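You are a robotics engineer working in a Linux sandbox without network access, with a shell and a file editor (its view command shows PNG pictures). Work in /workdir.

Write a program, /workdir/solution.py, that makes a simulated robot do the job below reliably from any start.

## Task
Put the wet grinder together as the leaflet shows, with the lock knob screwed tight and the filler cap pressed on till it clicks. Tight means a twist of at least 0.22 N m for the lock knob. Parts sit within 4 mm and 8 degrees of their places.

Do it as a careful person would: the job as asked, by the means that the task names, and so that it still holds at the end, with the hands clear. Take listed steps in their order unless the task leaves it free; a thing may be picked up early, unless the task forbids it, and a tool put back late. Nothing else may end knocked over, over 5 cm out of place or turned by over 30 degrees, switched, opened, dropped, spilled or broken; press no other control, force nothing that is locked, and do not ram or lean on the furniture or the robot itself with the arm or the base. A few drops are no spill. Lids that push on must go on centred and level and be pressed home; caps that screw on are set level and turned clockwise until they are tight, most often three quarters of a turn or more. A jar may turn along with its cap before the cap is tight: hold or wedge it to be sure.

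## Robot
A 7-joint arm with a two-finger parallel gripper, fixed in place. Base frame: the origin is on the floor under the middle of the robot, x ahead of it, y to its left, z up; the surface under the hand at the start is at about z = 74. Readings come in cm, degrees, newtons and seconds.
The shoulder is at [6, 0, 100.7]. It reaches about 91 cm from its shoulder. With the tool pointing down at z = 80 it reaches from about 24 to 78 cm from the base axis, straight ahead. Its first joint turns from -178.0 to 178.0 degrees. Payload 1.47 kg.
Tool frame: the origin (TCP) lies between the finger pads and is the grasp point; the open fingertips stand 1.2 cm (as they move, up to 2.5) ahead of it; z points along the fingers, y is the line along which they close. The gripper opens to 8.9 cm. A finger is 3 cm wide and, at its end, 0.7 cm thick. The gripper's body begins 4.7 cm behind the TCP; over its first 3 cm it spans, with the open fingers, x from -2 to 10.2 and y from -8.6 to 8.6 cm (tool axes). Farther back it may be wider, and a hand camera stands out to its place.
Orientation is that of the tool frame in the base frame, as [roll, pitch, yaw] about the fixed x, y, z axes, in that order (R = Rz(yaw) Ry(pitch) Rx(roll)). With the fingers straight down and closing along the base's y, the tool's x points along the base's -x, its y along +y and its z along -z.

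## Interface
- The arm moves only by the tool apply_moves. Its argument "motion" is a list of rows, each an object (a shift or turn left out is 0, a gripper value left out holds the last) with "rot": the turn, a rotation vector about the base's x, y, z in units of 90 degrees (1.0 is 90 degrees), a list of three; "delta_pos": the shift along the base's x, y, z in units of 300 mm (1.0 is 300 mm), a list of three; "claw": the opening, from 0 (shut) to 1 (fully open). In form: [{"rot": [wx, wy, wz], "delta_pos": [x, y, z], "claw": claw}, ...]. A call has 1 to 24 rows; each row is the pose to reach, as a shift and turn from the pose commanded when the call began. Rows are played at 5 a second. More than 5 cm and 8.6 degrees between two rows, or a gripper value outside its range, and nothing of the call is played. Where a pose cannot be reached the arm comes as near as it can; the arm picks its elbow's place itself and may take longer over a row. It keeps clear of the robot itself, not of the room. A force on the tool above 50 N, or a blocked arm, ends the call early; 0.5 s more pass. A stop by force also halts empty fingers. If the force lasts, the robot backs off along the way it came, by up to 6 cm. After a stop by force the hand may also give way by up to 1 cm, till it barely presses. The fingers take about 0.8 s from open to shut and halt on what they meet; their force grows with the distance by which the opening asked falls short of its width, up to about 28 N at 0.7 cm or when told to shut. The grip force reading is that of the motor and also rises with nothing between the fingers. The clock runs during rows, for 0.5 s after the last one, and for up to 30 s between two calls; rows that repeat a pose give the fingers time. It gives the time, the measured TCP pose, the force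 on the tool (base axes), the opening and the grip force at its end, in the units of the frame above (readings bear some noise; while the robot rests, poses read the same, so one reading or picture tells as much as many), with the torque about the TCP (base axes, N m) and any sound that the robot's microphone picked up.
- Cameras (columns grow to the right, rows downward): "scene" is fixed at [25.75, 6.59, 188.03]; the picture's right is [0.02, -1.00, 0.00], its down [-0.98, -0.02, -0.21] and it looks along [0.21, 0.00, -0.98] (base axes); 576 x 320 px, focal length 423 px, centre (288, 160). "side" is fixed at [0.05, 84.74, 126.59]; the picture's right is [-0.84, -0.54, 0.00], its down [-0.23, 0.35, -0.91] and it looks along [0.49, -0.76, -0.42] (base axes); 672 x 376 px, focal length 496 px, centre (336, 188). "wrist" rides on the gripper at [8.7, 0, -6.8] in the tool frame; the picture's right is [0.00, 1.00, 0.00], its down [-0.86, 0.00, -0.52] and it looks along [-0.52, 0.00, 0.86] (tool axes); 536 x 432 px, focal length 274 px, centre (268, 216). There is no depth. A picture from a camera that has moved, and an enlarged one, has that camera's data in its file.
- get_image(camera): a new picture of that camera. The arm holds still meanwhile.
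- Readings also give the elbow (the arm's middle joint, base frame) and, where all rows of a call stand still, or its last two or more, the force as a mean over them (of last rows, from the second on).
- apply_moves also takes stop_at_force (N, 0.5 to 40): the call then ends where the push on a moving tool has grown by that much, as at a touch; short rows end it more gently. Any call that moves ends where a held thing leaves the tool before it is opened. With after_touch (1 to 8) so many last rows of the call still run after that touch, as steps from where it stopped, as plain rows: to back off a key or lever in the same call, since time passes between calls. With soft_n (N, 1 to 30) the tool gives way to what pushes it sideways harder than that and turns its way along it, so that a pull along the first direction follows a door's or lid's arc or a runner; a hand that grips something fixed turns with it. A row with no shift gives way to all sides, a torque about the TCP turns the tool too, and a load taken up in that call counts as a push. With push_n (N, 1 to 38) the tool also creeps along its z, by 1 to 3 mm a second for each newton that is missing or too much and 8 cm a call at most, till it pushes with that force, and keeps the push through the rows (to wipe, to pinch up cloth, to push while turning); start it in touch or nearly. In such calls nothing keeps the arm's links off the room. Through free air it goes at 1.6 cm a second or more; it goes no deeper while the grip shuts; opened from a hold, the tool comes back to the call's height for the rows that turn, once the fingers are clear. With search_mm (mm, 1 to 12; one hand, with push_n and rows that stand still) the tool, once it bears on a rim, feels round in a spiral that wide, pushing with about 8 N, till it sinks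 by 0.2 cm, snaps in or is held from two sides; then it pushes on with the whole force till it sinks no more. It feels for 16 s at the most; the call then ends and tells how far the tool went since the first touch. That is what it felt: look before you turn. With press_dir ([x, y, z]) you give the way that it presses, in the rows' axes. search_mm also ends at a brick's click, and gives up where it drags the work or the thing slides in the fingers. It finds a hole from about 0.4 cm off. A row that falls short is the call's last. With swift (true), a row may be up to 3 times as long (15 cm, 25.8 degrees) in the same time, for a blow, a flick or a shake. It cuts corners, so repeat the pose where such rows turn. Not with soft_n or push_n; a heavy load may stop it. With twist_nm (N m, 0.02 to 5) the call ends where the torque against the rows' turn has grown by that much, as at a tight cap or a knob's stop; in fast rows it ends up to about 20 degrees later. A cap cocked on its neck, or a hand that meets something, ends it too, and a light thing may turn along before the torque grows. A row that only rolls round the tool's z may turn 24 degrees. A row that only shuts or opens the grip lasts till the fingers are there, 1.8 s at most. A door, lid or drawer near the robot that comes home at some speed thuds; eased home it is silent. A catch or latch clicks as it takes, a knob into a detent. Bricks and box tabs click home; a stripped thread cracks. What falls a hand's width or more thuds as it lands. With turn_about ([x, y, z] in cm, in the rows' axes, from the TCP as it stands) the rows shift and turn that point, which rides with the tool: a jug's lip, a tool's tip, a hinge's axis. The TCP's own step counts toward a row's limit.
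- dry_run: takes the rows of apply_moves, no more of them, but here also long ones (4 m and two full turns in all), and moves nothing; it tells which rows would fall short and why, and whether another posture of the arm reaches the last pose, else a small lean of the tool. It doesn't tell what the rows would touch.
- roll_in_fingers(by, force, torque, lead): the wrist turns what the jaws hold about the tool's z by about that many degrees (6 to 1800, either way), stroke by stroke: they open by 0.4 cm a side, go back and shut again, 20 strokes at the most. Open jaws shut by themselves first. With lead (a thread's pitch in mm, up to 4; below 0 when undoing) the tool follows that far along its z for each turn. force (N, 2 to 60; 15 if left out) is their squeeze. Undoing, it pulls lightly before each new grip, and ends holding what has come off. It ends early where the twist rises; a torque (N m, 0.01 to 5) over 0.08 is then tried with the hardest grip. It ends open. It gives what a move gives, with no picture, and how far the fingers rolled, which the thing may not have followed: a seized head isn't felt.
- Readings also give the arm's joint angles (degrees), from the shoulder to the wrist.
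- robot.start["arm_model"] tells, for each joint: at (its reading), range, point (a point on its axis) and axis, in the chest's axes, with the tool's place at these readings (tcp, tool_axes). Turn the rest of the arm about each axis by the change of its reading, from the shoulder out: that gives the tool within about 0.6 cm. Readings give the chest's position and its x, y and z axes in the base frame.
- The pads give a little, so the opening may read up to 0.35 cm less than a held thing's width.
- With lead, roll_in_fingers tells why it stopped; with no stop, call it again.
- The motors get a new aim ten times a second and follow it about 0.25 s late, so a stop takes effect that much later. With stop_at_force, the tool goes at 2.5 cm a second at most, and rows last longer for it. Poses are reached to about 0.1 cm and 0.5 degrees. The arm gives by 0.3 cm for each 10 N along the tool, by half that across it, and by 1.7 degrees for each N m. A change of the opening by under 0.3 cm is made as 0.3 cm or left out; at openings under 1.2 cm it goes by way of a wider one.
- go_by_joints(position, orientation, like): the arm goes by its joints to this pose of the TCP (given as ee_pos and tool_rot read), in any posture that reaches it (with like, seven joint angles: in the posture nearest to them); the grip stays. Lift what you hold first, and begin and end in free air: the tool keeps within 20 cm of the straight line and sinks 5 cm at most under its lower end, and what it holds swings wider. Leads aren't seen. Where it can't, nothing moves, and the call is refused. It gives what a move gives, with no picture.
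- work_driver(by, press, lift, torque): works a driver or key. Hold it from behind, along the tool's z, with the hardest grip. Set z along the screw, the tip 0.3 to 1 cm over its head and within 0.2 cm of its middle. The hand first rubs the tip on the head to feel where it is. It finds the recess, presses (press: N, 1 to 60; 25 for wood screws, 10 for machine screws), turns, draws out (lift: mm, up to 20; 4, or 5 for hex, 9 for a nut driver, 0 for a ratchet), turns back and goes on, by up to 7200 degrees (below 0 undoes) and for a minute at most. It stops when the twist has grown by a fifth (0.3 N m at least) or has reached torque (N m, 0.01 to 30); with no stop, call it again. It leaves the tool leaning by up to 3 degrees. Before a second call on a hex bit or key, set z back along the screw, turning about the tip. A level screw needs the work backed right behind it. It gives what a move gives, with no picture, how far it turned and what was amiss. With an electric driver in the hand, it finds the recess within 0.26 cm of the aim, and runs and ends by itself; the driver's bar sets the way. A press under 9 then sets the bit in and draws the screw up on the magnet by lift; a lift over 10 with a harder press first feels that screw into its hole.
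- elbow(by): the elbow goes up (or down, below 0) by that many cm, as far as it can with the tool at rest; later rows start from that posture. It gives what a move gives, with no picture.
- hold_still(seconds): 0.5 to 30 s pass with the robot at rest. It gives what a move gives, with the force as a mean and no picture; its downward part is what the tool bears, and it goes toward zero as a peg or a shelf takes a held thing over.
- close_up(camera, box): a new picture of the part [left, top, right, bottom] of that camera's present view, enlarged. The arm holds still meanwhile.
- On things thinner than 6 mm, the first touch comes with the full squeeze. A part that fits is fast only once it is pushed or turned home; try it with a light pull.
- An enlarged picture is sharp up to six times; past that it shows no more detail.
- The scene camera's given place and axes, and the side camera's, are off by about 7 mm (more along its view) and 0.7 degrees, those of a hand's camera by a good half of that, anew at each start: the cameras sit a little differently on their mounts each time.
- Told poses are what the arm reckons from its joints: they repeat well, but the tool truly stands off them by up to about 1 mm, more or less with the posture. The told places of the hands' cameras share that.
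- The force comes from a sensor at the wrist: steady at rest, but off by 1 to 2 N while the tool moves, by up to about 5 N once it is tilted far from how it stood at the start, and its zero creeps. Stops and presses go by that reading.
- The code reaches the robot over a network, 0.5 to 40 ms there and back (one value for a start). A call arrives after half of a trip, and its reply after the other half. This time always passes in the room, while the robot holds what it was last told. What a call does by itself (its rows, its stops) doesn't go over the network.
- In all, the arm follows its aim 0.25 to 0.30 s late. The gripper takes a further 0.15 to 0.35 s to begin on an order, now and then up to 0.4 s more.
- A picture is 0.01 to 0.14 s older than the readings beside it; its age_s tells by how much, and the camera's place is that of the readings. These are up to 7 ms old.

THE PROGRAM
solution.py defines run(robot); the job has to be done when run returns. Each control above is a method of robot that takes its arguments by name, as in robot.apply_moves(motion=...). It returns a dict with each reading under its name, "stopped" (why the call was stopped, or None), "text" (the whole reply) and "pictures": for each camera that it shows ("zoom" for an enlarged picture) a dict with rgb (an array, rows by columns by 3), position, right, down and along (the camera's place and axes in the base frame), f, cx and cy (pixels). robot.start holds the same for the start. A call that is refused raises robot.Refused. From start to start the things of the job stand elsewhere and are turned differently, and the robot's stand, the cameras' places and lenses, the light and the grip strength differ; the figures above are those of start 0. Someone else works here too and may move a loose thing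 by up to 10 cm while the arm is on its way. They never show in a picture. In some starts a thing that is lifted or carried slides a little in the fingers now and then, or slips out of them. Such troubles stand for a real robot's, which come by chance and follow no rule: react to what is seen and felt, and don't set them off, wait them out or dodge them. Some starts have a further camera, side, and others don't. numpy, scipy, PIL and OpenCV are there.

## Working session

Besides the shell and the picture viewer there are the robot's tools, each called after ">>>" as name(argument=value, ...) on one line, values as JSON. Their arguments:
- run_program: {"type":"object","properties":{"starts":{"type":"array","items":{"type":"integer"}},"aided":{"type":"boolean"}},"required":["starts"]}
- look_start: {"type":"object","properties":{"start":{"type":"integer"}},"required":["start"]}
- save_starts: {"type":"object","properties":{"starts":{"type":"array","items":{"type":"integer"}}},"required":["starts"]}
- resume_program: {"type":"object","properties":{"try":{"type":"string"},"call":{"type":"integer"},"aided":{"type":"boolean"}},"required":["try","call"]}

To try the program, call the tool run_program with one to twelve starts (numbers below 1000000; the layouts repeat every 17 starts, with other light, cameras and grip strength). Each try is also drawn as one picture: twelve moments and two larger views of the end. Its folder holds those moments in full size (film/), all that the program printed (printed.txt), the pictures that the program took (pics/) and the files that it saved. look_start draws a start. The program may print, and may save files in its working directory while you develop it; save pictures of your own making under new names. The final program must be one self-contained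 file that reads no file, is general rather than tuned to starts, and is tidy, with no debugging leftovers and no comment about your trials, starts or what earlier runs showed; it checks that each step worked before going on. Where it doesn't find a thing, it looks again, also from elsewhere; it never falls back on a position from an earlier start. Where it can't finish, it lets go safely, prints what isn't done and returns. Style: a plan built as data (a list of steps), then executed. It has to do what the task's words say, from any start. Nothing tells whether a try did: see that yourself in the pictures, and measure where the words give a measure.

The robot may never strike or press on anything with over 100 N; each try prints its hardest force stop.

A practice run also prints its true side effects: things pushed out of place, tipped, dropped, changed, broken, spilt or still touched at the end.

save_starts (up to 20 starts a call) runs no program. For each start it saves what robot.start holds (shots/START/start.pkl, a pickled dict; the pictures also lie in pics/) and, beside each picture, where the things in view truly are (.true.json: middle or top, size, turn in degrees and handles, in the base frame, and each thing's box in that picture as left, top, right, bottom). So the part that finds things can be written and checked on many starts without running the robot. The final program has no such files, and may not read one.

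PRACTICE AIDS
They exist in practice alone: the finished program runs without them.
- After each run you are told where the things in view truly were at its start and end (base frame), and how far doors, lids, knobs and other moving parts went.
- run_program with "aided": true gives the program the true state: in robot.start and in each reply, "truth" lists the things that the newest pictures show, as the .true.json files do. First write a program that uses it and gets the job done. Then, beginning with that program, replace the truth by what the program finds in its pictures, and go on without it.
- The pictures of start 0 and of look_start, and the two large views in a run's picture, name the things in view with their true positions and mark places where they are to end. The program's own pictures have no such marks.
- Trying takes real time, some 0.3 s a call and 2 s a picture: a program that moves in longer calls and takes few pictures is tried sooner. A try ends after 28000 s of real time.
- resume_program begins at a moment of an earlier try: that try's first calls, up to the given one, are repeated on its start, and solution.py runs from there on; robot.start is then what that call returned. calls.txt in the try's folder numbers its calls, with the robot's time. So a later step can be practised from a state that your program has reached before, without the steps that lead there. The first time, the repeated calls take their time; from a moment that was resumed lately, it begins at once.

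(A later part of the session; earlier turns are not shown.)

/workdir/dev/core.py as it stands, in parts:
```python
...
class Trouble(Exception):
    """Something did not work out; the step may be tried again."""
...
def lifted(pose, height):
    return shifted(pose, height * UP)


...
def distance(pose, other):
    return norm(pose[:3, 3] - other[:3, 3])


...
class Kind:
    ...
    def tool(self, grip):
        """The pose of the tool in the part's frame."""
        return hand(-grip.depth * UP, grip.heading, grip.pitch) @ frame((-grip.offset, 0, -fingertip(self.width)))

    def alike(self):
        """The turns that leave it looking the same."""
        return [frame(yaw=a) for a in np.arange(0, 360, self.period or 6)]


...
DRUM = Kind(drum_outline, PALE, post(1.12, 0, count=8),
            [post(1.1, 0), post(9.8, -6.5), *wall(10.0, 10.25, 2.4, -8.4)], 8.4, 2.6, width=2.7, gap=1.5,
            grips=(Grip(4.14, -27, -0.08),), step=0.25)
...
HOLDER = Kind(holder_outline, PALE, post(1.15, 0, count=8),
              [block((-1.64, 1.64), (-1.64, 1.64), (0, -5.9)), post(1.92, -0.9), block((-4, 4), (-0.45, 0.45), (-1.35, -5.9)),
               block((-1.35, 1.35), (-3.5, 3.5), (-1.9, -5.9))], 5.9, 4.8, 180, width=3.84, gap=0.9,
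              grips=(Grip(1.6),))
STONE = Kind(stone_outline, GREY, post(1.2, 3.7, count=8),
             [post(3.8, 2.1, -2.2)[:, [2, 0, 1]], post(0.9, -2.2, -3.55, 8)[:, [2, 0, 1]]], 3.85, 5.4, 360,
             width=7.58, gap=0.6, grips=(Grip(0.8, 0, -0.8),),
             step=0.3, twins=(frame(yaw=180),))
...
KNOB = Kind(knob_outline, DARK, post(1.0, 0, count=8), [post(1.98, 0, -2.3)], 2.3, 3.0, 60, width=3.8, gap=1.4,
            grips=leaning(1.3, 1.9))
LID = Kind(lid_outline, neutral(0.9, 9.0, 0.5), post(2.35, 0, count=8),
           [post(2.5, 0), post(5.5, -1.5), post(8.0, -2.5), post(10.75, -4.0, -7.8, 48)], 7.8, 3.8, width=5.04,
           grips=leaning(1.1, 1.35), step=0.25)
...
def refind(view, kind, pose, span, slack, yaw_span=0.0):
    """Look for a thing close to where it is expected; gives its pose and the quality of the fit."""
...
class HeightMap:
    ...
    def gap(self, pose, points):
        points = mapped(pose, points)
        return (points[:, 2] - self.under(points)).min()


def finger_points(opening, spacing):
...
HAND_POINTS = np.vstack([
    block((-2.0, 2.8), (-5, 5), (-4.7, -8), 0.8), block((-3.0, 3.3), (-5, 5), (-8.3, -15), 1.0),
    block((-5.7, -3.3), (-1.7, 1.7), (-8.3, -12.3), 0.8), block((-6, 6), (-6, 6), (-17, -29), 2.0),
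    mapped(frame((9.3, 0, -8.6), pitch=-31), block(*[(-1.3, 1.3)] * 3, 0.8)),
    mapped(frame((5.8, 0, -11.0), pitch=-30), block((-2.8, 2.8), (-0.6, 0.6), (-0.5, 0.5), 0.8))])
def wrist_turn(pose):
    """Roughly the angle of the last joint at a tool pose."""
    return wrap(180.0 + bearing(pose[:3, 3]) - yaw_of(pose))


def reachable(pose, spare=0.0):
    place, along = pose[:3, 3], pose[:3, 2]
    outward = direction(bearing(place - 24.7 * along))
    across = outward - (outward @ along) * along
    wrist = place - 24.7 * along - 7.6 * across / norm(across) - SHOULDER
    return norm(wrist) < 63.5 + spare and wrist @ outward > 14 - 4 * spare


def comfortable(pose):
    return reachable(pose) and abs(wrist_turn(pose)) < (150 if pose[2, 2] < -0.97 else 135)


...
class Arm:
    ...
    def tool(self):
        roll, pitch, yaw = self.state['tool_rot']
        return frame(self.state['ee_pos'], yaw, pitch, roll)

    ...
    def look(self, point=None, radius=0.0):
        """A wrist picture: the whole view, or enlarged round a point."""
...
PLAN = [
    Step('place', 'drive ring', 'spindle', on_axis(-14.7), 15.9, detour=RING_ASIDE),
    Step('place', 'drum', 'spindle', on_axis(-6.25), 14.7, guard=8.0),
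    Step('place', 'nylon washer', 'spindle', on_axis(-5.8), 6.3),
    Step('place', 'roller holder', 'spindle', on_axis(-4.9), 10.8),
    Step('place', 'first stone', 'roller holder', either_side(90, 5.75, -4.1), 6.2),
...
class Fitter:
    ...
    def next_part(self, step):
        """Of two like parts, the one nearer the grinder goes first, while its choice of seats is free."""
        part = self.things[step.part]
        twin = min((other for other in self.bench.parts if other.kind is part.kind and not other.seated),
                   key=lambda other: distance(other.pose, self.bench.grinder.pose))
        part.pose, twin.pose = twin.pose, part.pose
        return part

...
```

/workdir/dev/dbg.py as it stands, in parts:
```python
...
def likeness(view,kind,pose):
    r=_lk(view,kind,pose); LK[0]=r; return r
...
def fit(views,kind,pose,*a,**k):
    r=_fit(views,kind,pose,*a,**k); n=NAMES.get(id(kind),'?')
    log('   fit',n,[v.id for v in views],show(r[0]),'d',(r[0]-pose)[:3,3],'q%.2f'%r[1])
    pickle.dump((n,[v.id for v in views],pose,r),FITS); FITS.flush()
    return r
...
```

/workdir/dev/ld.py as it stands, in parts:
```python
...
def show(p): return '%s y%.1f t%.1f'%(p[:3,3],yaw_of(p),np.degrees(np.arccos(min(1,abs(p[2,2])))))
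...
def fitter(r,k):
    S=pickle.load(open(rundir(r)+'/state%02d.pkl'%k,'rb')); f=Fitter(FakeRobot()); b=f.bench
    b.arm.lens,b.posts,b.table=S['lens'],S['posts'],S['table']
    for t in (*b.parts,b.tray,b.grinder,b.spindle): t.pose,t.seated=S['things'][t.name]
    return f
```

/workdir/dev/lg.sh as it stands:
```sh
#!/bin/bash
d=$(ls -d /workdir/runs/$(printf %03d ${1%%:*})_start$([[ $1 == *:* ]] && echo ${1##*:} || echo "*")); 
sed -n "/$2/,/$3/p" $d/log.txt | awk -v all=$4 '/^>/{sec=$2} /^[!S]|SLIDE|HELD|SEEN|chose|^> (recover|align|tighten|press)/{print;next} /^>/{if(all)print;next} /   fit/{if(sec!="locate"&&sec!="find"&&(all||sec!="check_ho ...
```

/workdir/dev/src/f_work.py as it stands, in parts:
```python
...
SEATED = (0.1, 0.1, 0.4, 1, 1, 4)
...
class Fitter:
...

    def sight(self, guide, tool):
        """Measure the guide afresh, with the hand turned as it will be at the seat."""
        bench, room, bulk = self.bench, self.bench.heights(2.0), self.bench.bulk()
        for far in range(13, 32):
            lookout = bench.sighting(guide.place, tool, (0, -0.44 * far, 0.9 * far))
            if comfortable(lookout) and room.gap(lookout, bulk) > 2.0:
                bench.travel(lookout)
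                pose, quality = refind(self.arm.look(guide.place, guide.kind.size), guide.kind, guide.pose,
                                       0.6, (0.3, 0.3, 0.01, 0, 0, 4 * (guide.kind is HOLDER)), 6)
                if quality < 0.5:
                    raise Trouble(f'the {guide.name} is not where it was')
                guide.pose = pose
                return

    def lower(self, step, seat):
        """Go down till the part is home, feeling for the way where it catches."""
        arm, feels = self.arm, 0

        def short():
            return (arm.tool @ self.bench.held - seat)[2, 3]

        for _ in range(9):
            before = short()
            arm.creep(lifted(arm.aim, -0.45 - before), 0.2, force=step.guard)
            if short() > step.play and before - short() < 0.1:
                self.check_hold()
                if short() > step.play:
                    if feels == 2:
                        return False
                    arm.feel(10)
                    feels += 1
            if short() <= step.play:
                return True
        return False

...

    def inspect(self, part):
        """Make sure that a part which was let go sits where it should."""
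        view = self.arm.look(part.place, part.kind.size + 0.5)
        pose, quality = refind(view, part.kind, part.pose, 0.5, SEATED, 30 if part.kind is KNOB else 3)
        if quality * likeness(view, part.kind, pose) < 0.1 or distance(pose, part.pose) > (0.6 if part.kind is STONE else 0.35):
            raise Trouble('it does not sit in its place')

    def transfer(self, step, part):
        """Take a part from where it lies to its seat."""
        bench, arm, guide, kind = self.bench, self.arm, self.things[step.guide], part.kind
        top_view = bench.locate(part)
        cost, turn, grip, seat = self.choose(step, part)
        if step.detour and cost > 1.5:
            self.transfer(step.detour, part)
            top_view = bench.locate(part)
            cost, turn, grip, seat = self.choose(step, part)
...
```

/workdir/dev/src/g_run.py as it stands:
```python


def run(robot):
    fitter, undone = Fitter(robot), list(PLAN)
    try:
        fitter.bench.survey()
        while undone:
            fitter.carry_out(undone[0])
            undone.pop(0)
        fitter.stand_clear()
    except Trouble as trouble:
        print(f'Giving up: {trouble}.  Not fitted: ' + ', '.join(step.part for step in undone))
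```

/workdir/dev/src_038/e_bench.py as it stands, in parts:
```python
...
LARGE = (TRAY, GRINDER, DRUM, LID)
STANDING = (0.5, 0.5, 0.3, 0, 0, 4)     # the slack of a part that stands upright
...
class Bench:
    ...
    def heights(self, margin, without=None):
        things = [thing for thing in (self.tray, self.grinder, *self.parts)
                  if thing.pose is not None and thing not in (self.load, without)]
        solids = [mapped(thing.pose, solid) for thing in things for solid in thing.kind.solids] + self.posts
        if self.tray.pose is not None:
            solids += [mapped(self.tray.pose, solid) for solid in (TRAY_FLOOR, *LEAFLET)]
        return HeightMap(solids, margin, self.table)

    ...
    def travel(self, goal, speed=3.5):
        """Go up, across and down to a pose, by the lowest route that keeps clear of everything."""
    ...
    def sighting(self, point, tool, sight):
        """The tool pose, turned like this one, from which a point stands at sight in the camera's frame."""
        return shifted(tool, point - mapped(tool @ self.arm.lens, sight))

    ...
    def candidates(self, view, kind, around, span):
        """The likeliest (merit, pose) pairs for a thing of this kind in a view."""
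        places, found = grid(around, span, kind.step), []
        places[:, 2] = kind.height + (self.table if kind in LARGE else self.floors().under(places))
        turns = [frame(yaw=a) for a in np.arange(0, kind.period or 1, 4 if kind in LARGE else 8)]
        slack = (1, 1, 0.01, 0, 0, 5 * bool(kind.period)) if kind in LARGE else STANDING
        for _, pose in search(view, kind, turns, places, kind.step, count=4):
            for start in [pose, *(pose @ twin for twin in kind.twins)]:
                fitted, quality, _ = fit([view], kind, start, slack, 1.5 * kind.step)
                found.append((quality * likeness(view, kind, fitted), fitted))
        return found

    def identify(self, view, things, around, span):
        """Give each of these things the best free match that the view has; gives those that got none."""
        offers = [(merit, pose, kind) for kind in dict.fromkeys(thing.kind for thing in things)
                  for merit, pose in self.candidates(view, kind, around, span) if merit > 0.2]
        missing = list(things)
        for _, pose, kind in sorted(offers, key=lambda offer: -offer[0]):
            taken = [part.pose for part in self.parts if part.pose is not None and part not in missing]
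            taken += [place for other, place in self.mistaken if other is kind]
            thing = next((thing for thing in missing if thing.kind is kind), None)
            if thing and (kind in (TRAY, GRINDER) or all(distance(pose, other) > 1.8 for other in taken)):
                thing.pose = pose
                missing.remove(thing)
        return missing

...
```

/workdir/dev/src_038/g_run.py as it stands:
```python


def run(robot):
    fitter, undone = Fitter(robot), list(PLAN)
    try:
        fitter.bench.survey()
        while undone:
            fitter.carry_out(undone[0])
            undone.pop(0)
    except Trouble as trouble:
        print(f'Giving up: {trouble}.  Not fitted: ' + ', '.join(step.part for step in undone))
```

```bash
cd /workdir/dev; python - <<'E'
p='src/e_bench.py'; s=open(p).read()
s=s.replace('''        slack = (1, 1, 0.01, 0, 0, 5 * bool(kind.period)) if kind in LARGE else STANDING
''','''        slack = (1, 1, 1, 0, 0, 5 * bool(kind.period)) if kind in LARGE else STANDING
''')
s=s.replace('''                found.append((quality * likeness(view, kind, fitted), fitted))
''','''                merit = quality * likeness(view, kind, fitted)
                found.append((merit, lifted(fitted, (pose - fitted)[2, 3]) if kind in LARGE else fitted))
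''')
s=s.replace("for merit, pose in self.candidates(view, kind, around, span) if merit > 0.2]","for merit, pose in self.candidates(view, kind, around, span)\n                  if merit > (0.37 if kind in (DRUM, LID) else 0.2)]")
s=s.replace("fit([view], kind, start, slack, 1.5 * kind.step)","fit([view], kind, start, slack, (2.0 if kind in LARGE else 1.5) * kind.step)")
open(p,'w').write(s)

p='src/f_work.py'; s=open(p).read()
a=s.index('    def sight'); b=s.index('    def lower')
s=s[:a]+'''    def overlook(self, thing, tool):
        """A close picture of a thing from above, with the hand turned like tool."""
        bench, room, bulk = self.bench, self.bench.heights(2.0), self.bench.bulk()
        for far in range(13, 32):
            lookout = bench.sighting(thing.place, tool, (0, -0.44 * far, 0.9 * far))
            if comfortable(lookout) and room.gap(lookout, bulk) > 2.0:
                bench.travel(lookout)
                break
        return self.arm.look(thing.place, thing.kind.size)

    def sight(self, guide, tool):
        """Measure the guide afresh, with the hand turned as it will be at the seat."""
        pose, quality = refind(self.overlook(guide, tool), guide.kind, guide.pose,
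                               0.6, (0.3, 0.3, 0.01, 0, 0, 4 * (guide.kind is HOLDER)), 9)
        if quality < 0.5:
            raise Trouble(f'the {guide.name} is not where it was')
        guide.pose = pose

'''+s[b:]
a=s.index('    def inspect'); b=s.index('    def transfer')
s=s[:a]+'''    def inspect(self, part):
        """Make sure that a part sits where it should, looking a second time from above if in doubt."""
        def sits(view):
            pose, quality = refind(view, kind, part.pose, 0.5, SEATED, 30 if kind is KNOB else 6)
            return quality * likeness(view, kind, pose) > 0.17 and distance(pose, part.pose) < leeway

        kind, leeway = part.kind, 0.7 if part.kind is STONE else 0.35
        if not (sits(self.arm.look(part.place, kind.size + 0.5)) or sits(self.overlook(part, self.arm.tool))):
            raise Trouble('it does not sit in its place')

'''+s[b:]
open(p,'w').write(s)
p='src/g_run.py'; s=open(p).read()
s=s.replace("""Not fitted: ' + ', '.join(step.part for step in undone))""","""Not done: ' + ', '.join(f'{step.action} {step.part}' for step in undone))""")
open(p,'w').write(s)
E
python build.py dbg.py; python -c "import core"
```

```text
(no output)
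```

>>> run_program(starts=[0,1,3,2])

```text
start 0: the program ran to its end; ended at 860 s after 510 calls; force stops 0; side effects: none; picture: runs/041_start0/film.png
truly, at the start (base frame, cm): wet grinder middle [49.3, 10.5, 85.6], turned -87.0 degrees; drive ring middle [60.3, -9.5, 75.0], turned -91.0 degrees; grinder drum middle [39.8, 37.6, 79.4], turned -88.0 degrees; nylon washer middle [60.2, -21.0, 75.4], turned -91.0 degrees; roller holder middle [51.3, -10.9, 77.3], turned -91.0 degrees; roller stone middle [36.3, -9.6, 78.2], turned -91.0 degrees; batter wiper middle [43.3, -10.0, 77.7], turned 179.0 degrees; roller stone middle [36.2, -18.9, 78.2], turned -91.0 degrees; batter wiper middle [43.2, -18.0, 77.7], turned 179.0 degrees; pressure plate middle [51.7, -20.1, 75.2], turned -91.0 degrees; steel spring middle [59.8, -15.8, 75.3], turned -91.0 degrees; drum lid middle [63.5, 37.2, 77.9], turned -94.0 degrees; lock knob middle [67.8, -10.1, 75.5], turned -91.0 degrees; filler cap middle [67.4, -19.6, 75.1], turned -91.0 degrees; teal tray middle [51.3, -14.9, 76.7], turned -91.0 degrees
truly, at the end (base frame, cm): wet grinder middle [49.3, 10.5, 85.6], turned -87.0 degrees; drive ring middle [44.3, 10.3, 82.1], turned 10.0 degrees; grinder drum middle [44.4, 10.2, 88.1], turned -130.0 degrees; nylon washer middle [44.4, 10.3, 91.3], turned -11.0 degrees; roller holder middle [44.3, 10.3, 89.4], turned -84.0 degrees; roller stone middle [44.8, 5.2, 88.3], turned -87.0 degrees; batter wiper middle [50.3, 10.8, 88.1], turned -84.0 degrees; roller stone middle [44.0, 15.3, 88.3], turned 92.0 degrees; batter wiper middle [38.4, 9.7, 88.1], turned 96.0 degrees; pressure plate middle [44.4, 10.2, 93.2], turned -52.0 degrees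; drum lid middle [44.3, 10.3, 96.6], turned -116.0 degrees; lock knob middle [44.3, 10.3, 97.0], turned -164.0 degrees; filler cap middle [44.3, 10.3, 100.2], turned -54.0 degrees
place second stone: it slipped out of the fingers

start 1: the program ran to its end; ended at 972 s after 587 calls; force stops 0; side effects: none; picture: runs/041_start1/film.png
truly, at the start (base frame, cm): wet grinder middle [45.0, 17.9, 85.6], turned -85.0 degrees; drive ring middle [55.1, -4.4, 75.0], turned -88.0 degrees; grinder drum middle [34.5, 42.5, 79.4], turned -90.0 degrees; nylon washer middle [55.5, -15.9, 75.4], turned -88.0 degrees; roller holder middle [46.2, -6.2, 77.3], turned -88.0 degrees; roller stone middle [31.1, -5.5, 78.2], turned -88.0 degrees; batter wiper middle [38.1, -5.7, 77.7], turned -178.0 degrees; roller stone middle [31.4, -14.8, 78.2], turned -88.0 degrees; batter wiper middle [38.4, -13.7, 77.7], turned -178.0 degrees; pressure plate middle [47.0, -15.4, 75.2], turned -88.0 degrees; steel spring middle [54.8, -10.7, 75.3], turned -88.0 degrees; drum lid middle [59.9, 45.4, 77.9], turned -85.0 degrees; lock knob middle [62.6, -4.6, 75.5], turned -88.0 degrees; filler cap middle [62.6, -14.1, 75.1], turned -88.0 degrees; teal tray middle [46.3, -10.2, 76.7], turned -88.0 degrees
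truly, at the end (base frame, cm): wet grinder middle [45.0, 17.9, 85.6], turned -85.0 degrees; drive ring middle [40.0, 17.5, 82.1], turned 7.0 degrees; grinder drum middle [40.1, 17.5, 88.1], turned -115.0 degrees; roller holder middle [40.1, 17.5, 89.4], turned -81.0 degrees; roller stone middle [40.8, 12.5, 88.3], turned -85.0 degrees; batter wiper middle [46.0, 18.4, 88.1], turned -81.0 degrees; roller stone middle [39.3, 22.6, 88.3], turned 96.0 degrees; batter wiper middle [34.2, 16.6, 88.1], turned 99.0 degrees; pressure plate middle [40.1, 17.5, 93.2], turned -37.0 degrees; steel spring middle [40.1, 17.5, 94.9], turned -37.0 degrees; drum lid middle [40.2, 17.5, 96.6], turned -98.0 degrees; lock knob middle [40.1, 17.5, 97.0], turned -176.0 degrees; filler cap middle [62.6, -14.2, 75.1], turned -89.0 degrees; leaflet middle [79.9, -12.5, 87.3], turned -92.0 degrees; teal tray middle [46.3, -10.2, 76.7], turned -88.0 degrees; blue tray middle [50.5, -6.0, 42.6], turned -90.0 degrees
place drum: it slipped out of the fingers
place filler cap: the lid is not where it was
place filler cap: the lid is not where it was
place filler cap: the lid is not where it was
place filler cap: the lid is not where it was
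place filler cap: the lid is not where it was
Giving up: could not place the filler cap.  Not done: place filler cap, press filler cap

start 3: the program ran to its end; ended at 474 s after 272 calls; force stops 0; side effects: none; picture: runs/041_start3/film.png
truly, at the start (base frame, cm): wet grinder middle [25.7, 48.7, 85.6], turned -46.0 degrees; drive ring middle [47.4, 42.4, 75.0], turned -45.0 degrees; grinder drum middle [2.5, 61.4, 79.4], turned -41.0 degrees; nylon washer middle [55.5, 34.3, 75.4], turned -45.0 degrees; roller holder middle [42.1, 35.0, 77.3], turned -45.0 degrees; roller stone middle [30.7, 25.2, 78.2], turned -45.0 degrees; batter wiper middle [35.9, 29.9, 77.7], turned -135.0 degrees; roller stone middle [37.2, 18.6, 78.2], turned -45.0 degrees; batter wiper middle [41.5, 24.2, 77.7], turned -135.0 degrees; pressure plate middle [48.9, 28.8, 75.2], turned -45.0 degrees; steel spring middle [51.5, 37.6, 75.3], turned -45.0 degrees; drum lid middle [18.7, 80.3, 77.9], turned -42.0 degrees; lock knob middle [53.0, 47.4, 75.5], turned -45.0 degrees; filler cap middle [59.5, 40.4, 75.1], turned -45.0 degrees; teal tray middle [44.9, 32.2, 76.7], turned -45.0 degrees
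truly, at the end (base frame, cm): wet grinder middle [25.7, 48.7, 85.6], turned -46.0 degrees; drive ring middle [22.1, 45.3, 82.1], turned 59.0 degrees; grinder drum middle [22.1, 45.4, 88.1], turned -76.0 degrees; roller holder middle [22.1, 45.3, 89.4], turned -51.0 degrees; roller stone middle [25.4, 41.4, 88.3], turned -46.0 degrees; batter wiper middle [26.8, 49.1, 88.1], turned -52.0 degrees; roller stone middle [18.8, 49.3, 88.3], turned 134.0 degrees; batter wiper middle [41.5, 24.2, 77.7], turned -135.0 degrees; pressure plate middle [48.9, 28.9, 75.2], turned -45.0 degrees; steel spring middle [51.5, 37.6, 75.3], turned -45.0 degrees; drum lid middle [18.7, 80.3, 77.9], turned -42.0 degrees; lock knob middle [53.0, 47.4, 75.5], turned -45.0 degrees; filler cap middle [59.5, 40.5, 75.1], turned -45.0 degrees; teal tray middle [44.9, 32.2, 76.7], turned -45.0 degrees
place second wiper: there is no room to grip it
place second wiper: there is no room to grip it
place second wiper: there is no room to grip it
place second wiper: there is no room to grip it
place second wiper: there is no room to grip it
Giving up: could not place the second wiper.  Not done: place second wiper, align roller holder, place pressure plate, place spring, place lock knob, tighten lock knob, place lid, place filler cap, press filler cap

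start 2: the program ran to its end; ended at 345 s after 200 calls; force stops 1, the hardest at 57 N; side effects: none; picture: runs/041_start2/film.png
truly, at the start (base frame, cm): wet grinder middle [36.6, -33.9, 85.6], turned -137.0 degrees; drive ring middle [31.8, -58.0, 75.0], turned -135.0 degrees; grinder drum middle [50.9, -12.0, 79.4], turned -135.0 degrees; nylon washer middle [23.7, -66.1, 75.4], turned -135.0 degrees; roller holder middle [24.4, -52.7, 77.3], turned -135.0 degrees; roller stone middle [14.6, -41.3, 78.2], turned -135.0 degrees; batter wiper middle [19.3, -46.5, 77.7], turned 135.0 degrees; roller stone middle [8.0, -47.9, 78.2], turned -135.0 degrees; batter wiper middle [13.6, -52.1, 77.7], turned 135.0 degrees; pressure plate middle [18.2, -59.5, 75.2], turned -135.0 degrees; steel spring middle [27.0, -62.1, 75.3], turned -135.0 degrees; drum lid middle [71.0, -28.5, 77.9], turned -138.0 degrees; lock knob middle [36.8, -63.6, 75.5], turned -135.0 degrees; filler cap middle [29.8, -70.2, 75.1], turned -135.0 degrees; teal tray middle [21.6, -55.5, 76.7], turned -135.0 degrees
truly, at the end (base frame, cm): wet grinder middle [36.6, -33.9, 85.6], turned -137.0 degrees; drive ring middle [33.3, -30.3, 82.1], turned 172.0 degrees; grinder drum middle [45.6, -17.7, 83.8], turned 85.0 degrees; nylon washer middle [23.7, -66.1, 75.4], turned -135.0 degrees; roller holder middle [24.4, -52.7, 77.3], turned -135.0 degrees; roller stone middle [14.6, -41.3, 78.2], turned -135.0 degrees; batter wiper middle [19.3, -46.5, 77.7], turned 135.0 degrees; roller stone middle [8.0, -47.9, 78.2], turned -135.0 degrees; batter wiper middle [13.6, -52.1, 77.7], turned 135.0 degrees; pressure plate middle [18.2, -59.5, 75.2], turned -135.0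 degrees; steel spring middle [27.0, -62.1, 75.3], turned -135.0 degrees; drum lid middle [71.0, -28.5, 77.9], turned -138.0 degrees; lock knob middle [36.8, -63.6, 75.5], turned -135.0 degrees; filler cap middle [29.8, -70.2, 75.1], turned -135.0 degrees; teal tray middle [21.6, -55.5, 76.7], turned -135.0 degrees; leaflet middle [43.9, -84.1, 87.3], turned -139.0 degrees
place drum: it slipped out of the fingers
place drum: it slipped out of the fingers
place drum: not found: drum
place drum: not found: drum
place drum: not found: drum
Giving up: could not place the drum.  Not done: place drum, place nylon washer, place roller holder, place first stone, place second stone, place first wiper, place second wiper, align roller holder, place pressure plate, place spring, place lock knob, tighten lock knob, place lid, place filler cap, press filler cap
```

View /workdir/runs/041_start0/film.png

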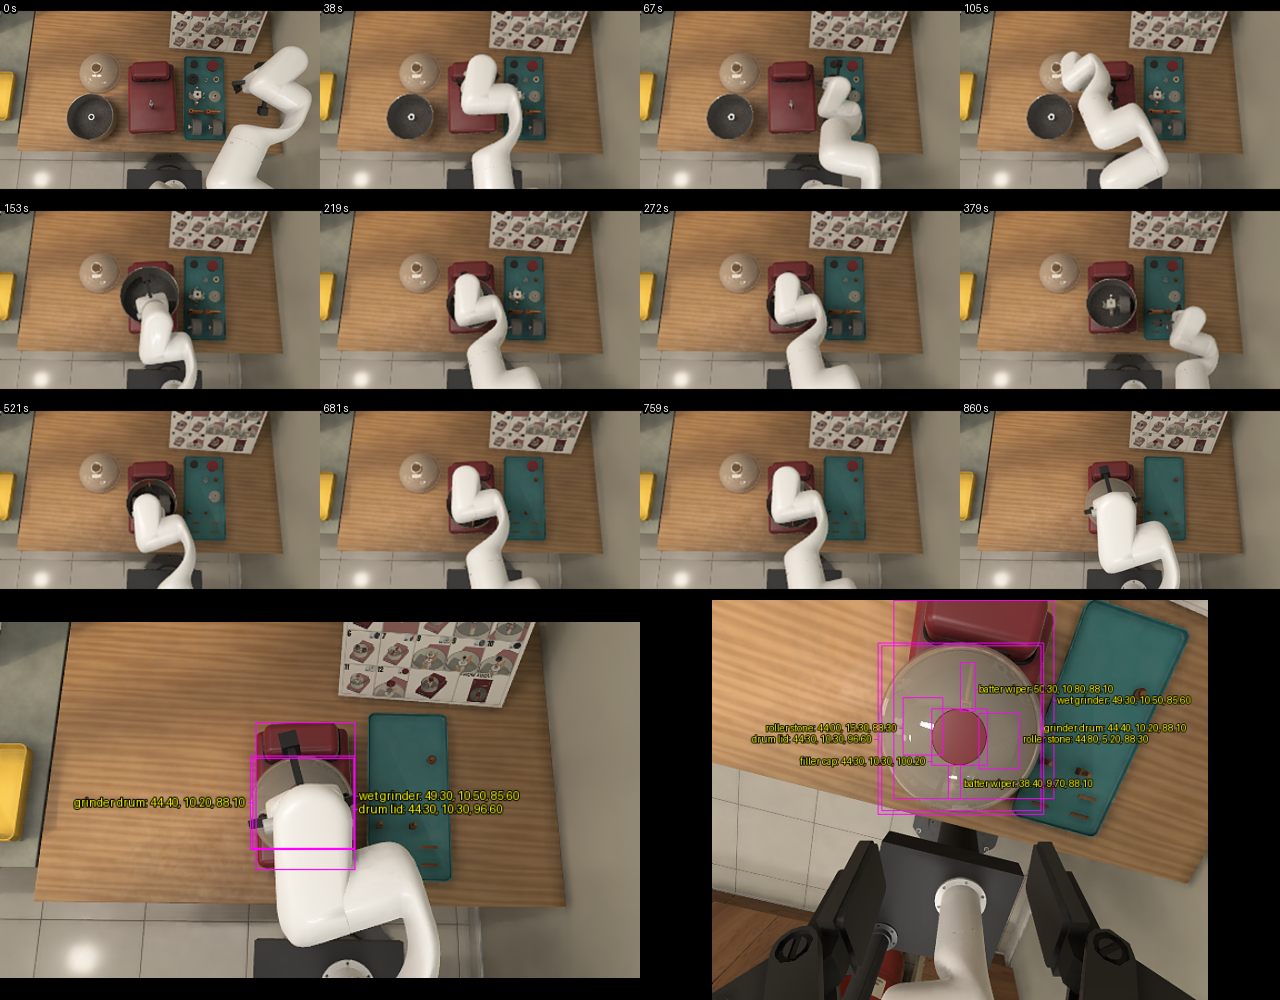

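```bash
cd /workdir/dev; ./lg.sh 41:0 "STEP 5" "STEP 6" | grep -v "fit" | head -12;  ./lg.sh 41:0 "STEP 8" "STEP 9"; ./lg.sh 41:1 "STEP 8" "STEP 9" | grep HOLDER; ./lg.sh 41:1 "STEP 1 " "STEP 2" | grep -v fit| head -8; grep -B3 "left the tool" ../runs/041_start[012]/log.txt | cut -d: -f2- | cut -c1-170; ./lg.sh 41:1 "STEP 14" "recover"; grep -h "SEEN\|^STEP" ../runs/041_start0/log.txt | cut -c1-30 | tr '\n' ' '
```

```text
STEP 5 place second stone robot
 chose 3.8 0.0 Grip(depth=0.8,pitch=0,offset=-0.8,heading=0.0) -90.0
 354.0 2 [36.21,-18.65,79.18] [-180.0,-0.2,89.3] F [0.3,-0.8,-0.5] M [0.06,-0.06,-0.01] w 7.56 27.4
 HELD second stone pick [-0.84 0. 0.93] seen-held (([ 0.08,-0.02,-0.01]),([0. ,0.12,0.01]))
 357.8 11 [36.21,-18.65,86.07] [179.7,0.0,89.1] F [-0.1,0.1,-0.6] M [0.0,-0.02,0.0] w 0.5 2.1 stopped in row 3: the held thing left the tool
! sight it slipped out of the fingers lk 0.46
! transfer it slipped out of the fingers lk 0.46
> recover
 chose 3.79 0.0 Grip(depth=0.8,pitch=0,offset=-0.8,heading=0.0) -90.0
 386.3 2 [36.23,-18.0,79.14] [-180.0,0.0,88.7] F [-0.5,0.3,-0.5] M [-0.03,-0.05,0.03] w 7.6 28.0
 HELD second stone pick [-0.79 0. 0.93] seen-held (([ 0.06,-0.02,-0.03]),([ 0. , 0.12,-0.37]))
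 414.1 24 {sf: 4.0} [44.1,15.26,91.18] [-179.9,0.1,-87.0] F [-0.5,0.4,-5.7] M [-0.08,-0.1,0.01] w 7.6 27.2 
STEP 8 align roller holder robot
> align roller holder
 fit HOLDER [73] [44.31 10.28 92.42] y-172.7 t0.0 d [ 0.03 0.01 -0. ] q0.94
 fit HOLDER [74] [44.31 10.32 92.42] y-175.3 t0.0 d [-0. 0.01 -0. ] q0.85
STEP 9 place pressure plate robot
 fit HOLDER [74] [40.08 17.51 92.44] y-169.1 t0.0 d [-0.02 0.02 0. ] q0.84
 fit HOLDER [75] [40.05 17.52 92.44] y-173.3 t0.0 d [-0.01 0. 0. ] q0.82
STEP 1 place drum robot
 chose 5.04 -126.0 Grip(depth=4.14,pitch=-27,offset=-0.08,heading=0.0) -156.0
 141.4 2 [33.89,41.63,80.42] [179.9,-27.0,54.1] F [1.0,0.7,0.1] M [0.0,0.19,-0.03] w 2.59 27.8
 HELD drum pick [ 1.78 0. -1.27] seen-held (([ 0.08,-0.01,-0.05]),([ 0.08,-1.02, 0.04]))
 145.7 18 [34.0,41.57,92.12] [180.0,-27.3,54.1] F [0.9,0.2,-0.1] M [-0.02,0.11,0.02] w 0.0 17.9 stopped in row 8: the held thing left the tool
! transfer it slipped out of the fingers lk 0.87
> recover
 chose 5.04 0.0 Grip(depth=4.14,pitch=-27,offset=-0.08,heading=0.0) -156.0
../runs/041_start0/log.txt-  HELD second stone pick [-0.84  0.    0.93] seen-held (array([ 0.08, -0.02, -0.01]), array([0.  , 0.12, 0.01]))
../runs/041_start0/log.txt-   356.2 apply 8  [36.23, -18.67, 81.67] [179.8, 0.2, 89.4] F [0.3, -0.3, -3.0] M [-0.07, -0.01, 0.01] w 6.8 26.3 J [ -59  -16 -109] 
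../runs/041_start0/log.txt-> sight roller holder calls 149 views 51
   357.8 apply 11  [36.21, -18.65, 86.07] [179.7, 0.0, 89.1] F [-0.1, 0.1, -0.6] M [0.0, -0.02, 0.0] w 0.5 2.1 J [ -52  -22 -104] stopped in row 3: the held thing left th
--
../runs/041_start1/log.txt-   fit DRUM [24] [34.5  42.5  82.44] y-125.9 t1.0 d [0.01 0.04 0.08] q0.96
../runs/041_start1/log.txt-  HELD drum pick [ 1.78  0.   -1.27] seen-held (array([ 0.08, -0.01, -0.05]), array([ 0.08, -1.02,  0.04]))
../runs/041_start1/log.txt-   143.7 apply 8  [33.86, 41.56, 83.0] [-180.0, -26.8, 54.2] F [0.8, 0.4, -12.8] M [-0.18, 0.24, 0.03] w 2.59 27.9 J [ 24 -44  37] 
   145.7 apply 18  [34.0, 41.57, 92.12] [180.0, -27.3, 54.1] F [0.9, 0.2, -0.1] M [-0.02, 0.11, 0.02] w 0.0 17.9 J [46  9 -5] stopped in row 8: the held thing left the to
--
../runs/041_start2/log.txt-  HELD drum pick [ 1.81  0.   -1.16] seen-held (array([ 0.07,  0.02, -0.03]), array([ 0.09, -0.88,  0.04]))
 1, the hardest at 57 N
 1, the hardest at 57 N
   211.6 apply 19  [35.25, -25.35, 110.28] [-175.3, -29.9, -42.2] F [-0.1, 0.1, 0.4] M [0.0, 0.02, 0.0] w 0.0 15.2 J [-12  -6   5] stops so far: 1, the hardest at 57 N st
STEP 14 place filler cap robot
 chose 5.54 168.0 Grip(depth=np.float64(0.9634848925057484),pitch=-20,offset=np.float64(-0.8),heading=0.0) 0.0
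 fit CAP [106] [ 62.62 -14.15 75.87] y168.0 t0.0 d [-0.01 -0.02 -0.01] q0.92
 fit CAP [105,106] [ 62.63 -14.14 75.88] y168.0 t0.0 d [-0. -0.01 -0. ] q0.92
 857.7 2 [62.68,-14.17,77.22] [-179.7,-19.8,-12.3] F [0.4,0.4,0.0] M [-0.07,0.06,-0.03] w 5.6 27.9
 fit CAP [107] [ 62.65 -14.15 75.86] y167.8 t0.7 d [ 0.02 0.01 -0.02] q0.91
 HELD filler cap pick [-0.51 0. 1.24] seen-held (([ 0.01,-0.01, 0.03]),([-0.29,-0.73,-0.1 ]))
! sight the lid is not where it was lk 0.66
! transfer the lid is not where it was lk 0.66
> recover
STEP 0 place drive ring robot    SEEN lk 0.41 STEP 1 place drum robot calls    SEEN lk 0.59 STEP 2 place nylon washer robo   SEEN lk 0.60 STEP 3 place roller holder rob   SEEN lk 0.61 STEP 4 place first stone robot   SEEN lk 0.27 STEP 5 place second stone robo   SEEN lk 0.33 STEP 6 place first wiper robot   SEEN lk 0.62 STEP 7 place second wiper robo   SEEN lk 0.40 STEP 8 align roller holder rob STEP 9 place pressure plate ro   SEEN lk 0.62 STEP 10 place spring robot cal   SEEN lk 0.55 STEP 11 place lock knob robot    SEEN lk 0.43 STEP 12 tighten lock knob robo   SEEN lk 0.35 STEP 13 place lid robot calls    SEEN lk 0.66 STEP 14 place filler cap robot   SEEN lk 0.69 STEP 15 press filler cap robot 
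```

```bash
cd /workdir/dev; cat > t6.py <<'E'
from ld import *
r,k=sys.argv[1],int(sys.argv[2]); f=fitter(r,k); b=f.bench; step=PLAN[k]; part=f.next_part(step); kind=part.kind
guide=f.things[step.guide].pose
tight,roomy=b.heights(.15,part),b.heights(.5,part)
fingers=np.vstack([finger_points(kind.width+m,.35) for m in (.5,kind.gap)])
def rep(t,rise): return 'wt%4.0f c%d r%d f%.2f h%.2f'%(wrist_turn(t),comfortable(t),reachable(lifted(t,rise)),tight.gap(t,fingers),tight.gap(t,HAND_POINTS))
print(show(part.pose),show(guide))
for g in step.grips or kind.grips:
    t=kind.tool(g); print(g)
    for turn in kind.alike()[::max(1,len(kind.alike())//8)]: print('   take',rep(part.pose@turn@t,g.depth+3.5),'|',*[rep(guide@s@turn@t,step.entry+2.5)+' |' for s in step.seats])
E
python t6.py 41:3 7; python t6.py 41:3 6;  grep -h "chose" ../runs/041_start3/log.txt | cut -c1-100 | tail -7 | head -3
```

```text
[39.8  26.05 81.2 ] y-45.0 t0.0 [22.12 45.29 92.4 ] y-141.9 t0.0
Grip(depth=1.5, pitch=0, offset=0.6, heading=0)
   take wt -98 c1 r1 f0.10 h7.30 | wt  35 c1 r1 f1.54 h4.70 | wt-150 c0 r1 f-1.50 h4.70 |
Grip(depth=1.5, pitch=0, offset=-0.6, heading=180)
   take wt  82 c1 r1 f0.10 h7.30 | wt-145 c1 r1 f1.54 h3.40 | wt  30 c1 r1 f-1.50 h3.40 |
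Grip(depth=1.5, pitch=-15, offset=0.4, heading=0)
   take wt -99 c1 r1 f-0.14 h7.47 | wt  35 c1 r1 f1.55 h4.70 | wt-150 c0 r1 f-1.74 h4.73 |
Grip(depth=1.5, pitch=-15, offset=-0.6, heading=180)
   take wt  83 c1 r1 f-0.15 h7.31 | wt-145 c0 r1 f0.49 h-0.81 | wt  30 c1 r1 f-1.66 h-0.81 |
[34.17 31.63 81.18] y-44.9 t0.0 [22.21 45.31 92.4 ] y-136.5 t0.0
Grip(depth=1.5, pitch=0, offset=0.6, heading=0)
   take wt -88 c1 r1 f0.10 h-4.12 | wt  29 c1 r1 f1.99 h4.70 | wt-155 c0 r1 f1.99 h4.70 |
Grip(depth=1.5, pitch=0, offset=-0.6, heading=180)
   take wt  92 c1 r1 f0.10 h7.30 | wt-151 c0 r1 f1.99 h3.40 | wt  25 c1 r1 f1.99 h3.40 |
Grip(depth=1.5, pitch=-15, offset=0.4, heading=0)
   take wt -88 c1 r1 f-0.05 h7.33 | wt  29 c1 r1 f4.84 h5.20 | wt-156 c0 r1 f4.84 h4.69 |
Grip(depth=1.5, pitch=-15, offset=-0.6, heading=180)
   take wt  93 c1 r1 f-0.15 h-4.02 | wt-151 c0 r1 f0.49 h-0.81 | wt  25 c1 r1 f0.49 h-0.81 |
  chose 3.76 0.0 Grip(depth=0.8, pitch=0, offset=-0.8, heading=0.0) -90.0
  chose 2.67 0.0 Grip(depth=1.5, pitch=0, offset=-0.6, heading=180) -180.0
  chose inf 0.0 Grip(depth=1.5, pitch=0, offset=0.6, heading=0) 0.0
```

```bash
cd /workdir/dev; ./lg.sh 41:2 "STEP 1 " "xxx" 1 | grep -v "fit\|^> locate" | sed -n 14,62p | cut -c1-170
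```

```text
 164.4 2 [49.92,-11.82,84.99] [179.8,-26.9,-11.7] F [0.2,0.0,0.3] M [0.01,0.03,0.0] w 4.2 0.0 
 168.1 16 {sf: 5} [49.9,-11.74,80.44] [179.8,-26.8,-11.7] F [0.0,-0.2,0.3] M [0.04,0.01,0.02] w 4.2 0.0 
 169.4 2 [49.89,-11.77,80.44] [179.9,-26.8,-11.7] F [0.0,0.1,0.2] M [-0.11,0.02,-0.05] w 2.75 20.8
 HELD drum pick [ 1.79 0. -1.25] seen-held (([ 0.07, 0.03,-0. ]),([ 0.14,-0.85, 0.07]))
 171.7 8 [49.6,-11.96,82.84] [-179.9,-26.5,-12.1] F [-1.2,-1.3,-13.8] M [0.18,0.05,0.05] w 2.68 21.2 
 176.6 18 [49.94,-11.79,105.5] [-179.9,-26.7,-12.0] F [0.1,0.0,-13.2] M [0.04,0.12,0.01] w 2.6 21.0 
 180.4 20 [35.55,-27.04,110.79] [-176.2,-31.0,-43.3] F [-0.1,-0.8,-0.4] M [0.05,-0.02,0.04] w 0.0 16.7 stops so far: 1,the hardest at 57 N stopped in row 17: the force on
! transfer it slipped out of the fingers lk 0.87
> recover
> release drum
 182.7 2 [35.5,-26.95,110.31] [-177.3,-30.7,-42.8] F [0.1,-0.1,0.2] M [0.03,0.02,0.0] w 4.16 0.0 stops so far: 1,the hardest at 57 N
 184.6 7 {sf: 8} [35.46,-26.92,113.3] [-177.3,-30.7,-42.8] F [0.1,0.0,0.1] M [0.01,0.01,0.0] w 4.2 0.0 stops so far: 1,the hardest at 57 N
> transfer drum drum
 186.8 8 [31.71,-22.94,99.12] [178.9,-17.7,-42.1] F [0.0,0.0,0.0] M [0.0,0.0,0.0] w 4.16 0.1 stops so far: 1,the hardest at 57 N
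 190.0 10 [37.44,-6.49,92.32] [-179.8,-18.0,-12.5] F [0.0,-0.2,0.3] M [0.04,0.01,0.01] w 4.2 0.0 stops so far: 1,the hardest at 57 N
> choose drum drum
 chose 5.02 168.0 Grip(depth=4.14,pitch=-27,offset=-0.08,heading=0.0) -180.0
> pick drum
 191.1 2 [37.43,-6.51,92.32] [-179.8,-18.0,-12.6] F [0.1,-0.2,0.2] M [0.04,0.02,0.01] w 4.2 0.1 stops so far: 1,the hardest at 57 N
 192.6 5 [42.37,-8.31,87.6] [-179.6,-26.7,-12.4] F [0.1,0.0,0.2] M [0.01,0.01,0.01] w 4.16 0.1 stops so far: 1,the hardest at 57 N
 193.9 4 [42.45,-8.31,85.8] [-179.6,-26.7,-12.3] F [0.1,-0.1,0.2] M [0.03,0.01,0.02] w 4.16 0.1 stops so far: 1,the hardest at 57 N
 194.9 2 [42.45,-8.31,85.33] [-179.6,-26.7,-12.3] F [0.3,0.0,0.5] M [0.02,0.05,0.01] w 4.16 0.0 stops so far: 1,the hardest at 57 N
 195.8 2 [42.33,-8.23,85.04] [-179.6,-26.7,-12.3] F [0.3,-0.1,0.4] M [0.02,0.05,0.01] w 4.16 0.1 stops so far: 1,the hardest at 57 N
 199.5 16 {sf: 5} [42.36,-8.17,80.52] [-179.6,-26.7,-12.3] F [0.1,0.0,0.4] M [0.02,0.02,0.01] w 4.16 0.3 stops so far: 1,the hardest at 57 N
 201.0 2 [42.35,-8.19,80.47] [-179.9,-27.1,-12.4] F [0.4,0.0,0.3] M [0.06,0.02,-0.17] w 2.68 20.8 stops so far: 1,the hardest at 57 N
 HELD drum pick [ 1.81 0. -1.16] seen-held (([ 0.07, 0.02,-0.03]),([ 0.09,-0.88, 0.04]))
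 203.2 8 [42.29,-8.15,82.91] [-179.8,-26.6,-12.2] F [1.4,-0.5,-14.2] M [0.01,0.27,-0.01] w 2.6 20.3 stops so far: 1,the hardest at 57 N
 208.1 18 [42.24,-8.15,105.43] [-179.6,-26.6,-12.3] F [-0.5,2.6,-11.0] M [0.31,-0.09,0.28] w 2.64 19.1 stops so far: 1,the hardest at 57 N
 211.6 19 [35.25,-25.35,110.28] [-175.3,-29.9,-42.2] F [-0.1,0.1,0.4] M [0.0,0.02,0.0] w 0.0 15.2 stops so far: 1,the hardest at 57 N stopped in row 15: the held thing le
! transfer it slipped out of the fingers lk 0.87
> recover
> release drum
 213.9 2 [35.14,-25.22,109.8] [-176.2,-29.9,-41.7] F [0.1,0.0,0.4] M [0.03,0.03,0.0] w 4.16 0.1 heard: thud stops so far: 1,the hardest at 57 N
 215.8 7 {sf: 8} [35.13,-25.18,112.75] [-176.2,-29.9,-41.7] F [0.0,-0.1,0.1] M [0.01,0.0,0.01] w 4.16 0.0 stops so far: 1,the hardest at 57 N
> transfer drum drum
 217.9 8 [31.38,-21.46,99.13] [179.2,-18.1,-40.5] F [0.2,0.1,0.2] M [-0.03,0.03,-0.01] w 4.16 0.0 stops so far: 1,the hardest at 57 N
> find
 220.6 9 [31.5,-21.57,116.68] [-179.8,-17.8,-41.3] F [0.1,-0.1,-0.1] M [0.01,0.01,0.0] w 4.16 0.0 stops so far: 1,the hardest at 57 N
 225.4 19 [26.33,-49.9,98.88] [180.0,-17.7,-135.4] F [-0.2,0.2,0.2] M [-0.04,-0.02,0.0] w 4.16 0.0 stops so far: 1,the hardest at 57 N
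 228.6 12 [14.48,-41.33,91.86] [-179.9,-17.6,-79.1] F [0.3,0.1,0.1] M [-0.01,0.05,-0.02] w 4.16 0.1 stops so far: 1,the hardest at 57 N
 231.2 9 [26.91,-55.02,91.85] [-179.8,-17.5,-69.8] F [0.0,0.1,0.0] M [-0.02,0.01,-0.01] w 4.16 0.1 stops so far: 1,the hardest at 57 N
 233.7 9 [8.94,-60.4,91.9] [-180.0,-17.6,-87.7] F [0.3,0.0,0.0] M [-0.02,0.05,-0.03] w 4.16 0.1 stops so far: 1,the hardest at 57 N
 238.4 16 [19.45,-28.26,91.86] [180.0,-17.6,-65.7] F [0.0,0.0,0.1] M [-0.01,0.01,-0.01] w 4.16 0.1 stops so far: 1,the hardest at 57 N
 239.9 4 [19.43,-28.23,96.34] [180.0,-17.3,-65.7] F [0.1,0.1,0.1] M [-0.02,0.02,-0.01] w 4.16 0.1 stops so far: 1,the hardest at 57 N
 243.3 14 [33.69,-52.5,96.33] [-179.8,-17.6,2.6] F [-0.1,-0.2,0.3] M [0.04,-0.02,0.01] w 4.16 0.1 stops so far: 1,the hardest at 57 N
 244.6 4 [33.63,-52.47,91.84] [-179.8,-17.6,2.5] F [0.1,-0.1,0.4] M [0.02,0.02,0.01] w 4.16 0.1 stops so far: 1,the hardest at 57 N
 249.3 20 [2.71,-44.9,91.81] [179.7,-17.7,-94.6] F [0.2,0.1,0.1] M [-0.02,0.03,-0.01] w 4.16 0.1 stops so far: 1,the hardest at 57 N
 252.7 13 [19.32,-66.12,91.86] [-179.8,-17.5,-79.0] F [0.0,0.1,0.3] M [-0.02,0.01,-0.01] w 4.16 0.1 stops so far: 1,the hardest at 57 N
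! find not found: drum lk 0.15
```

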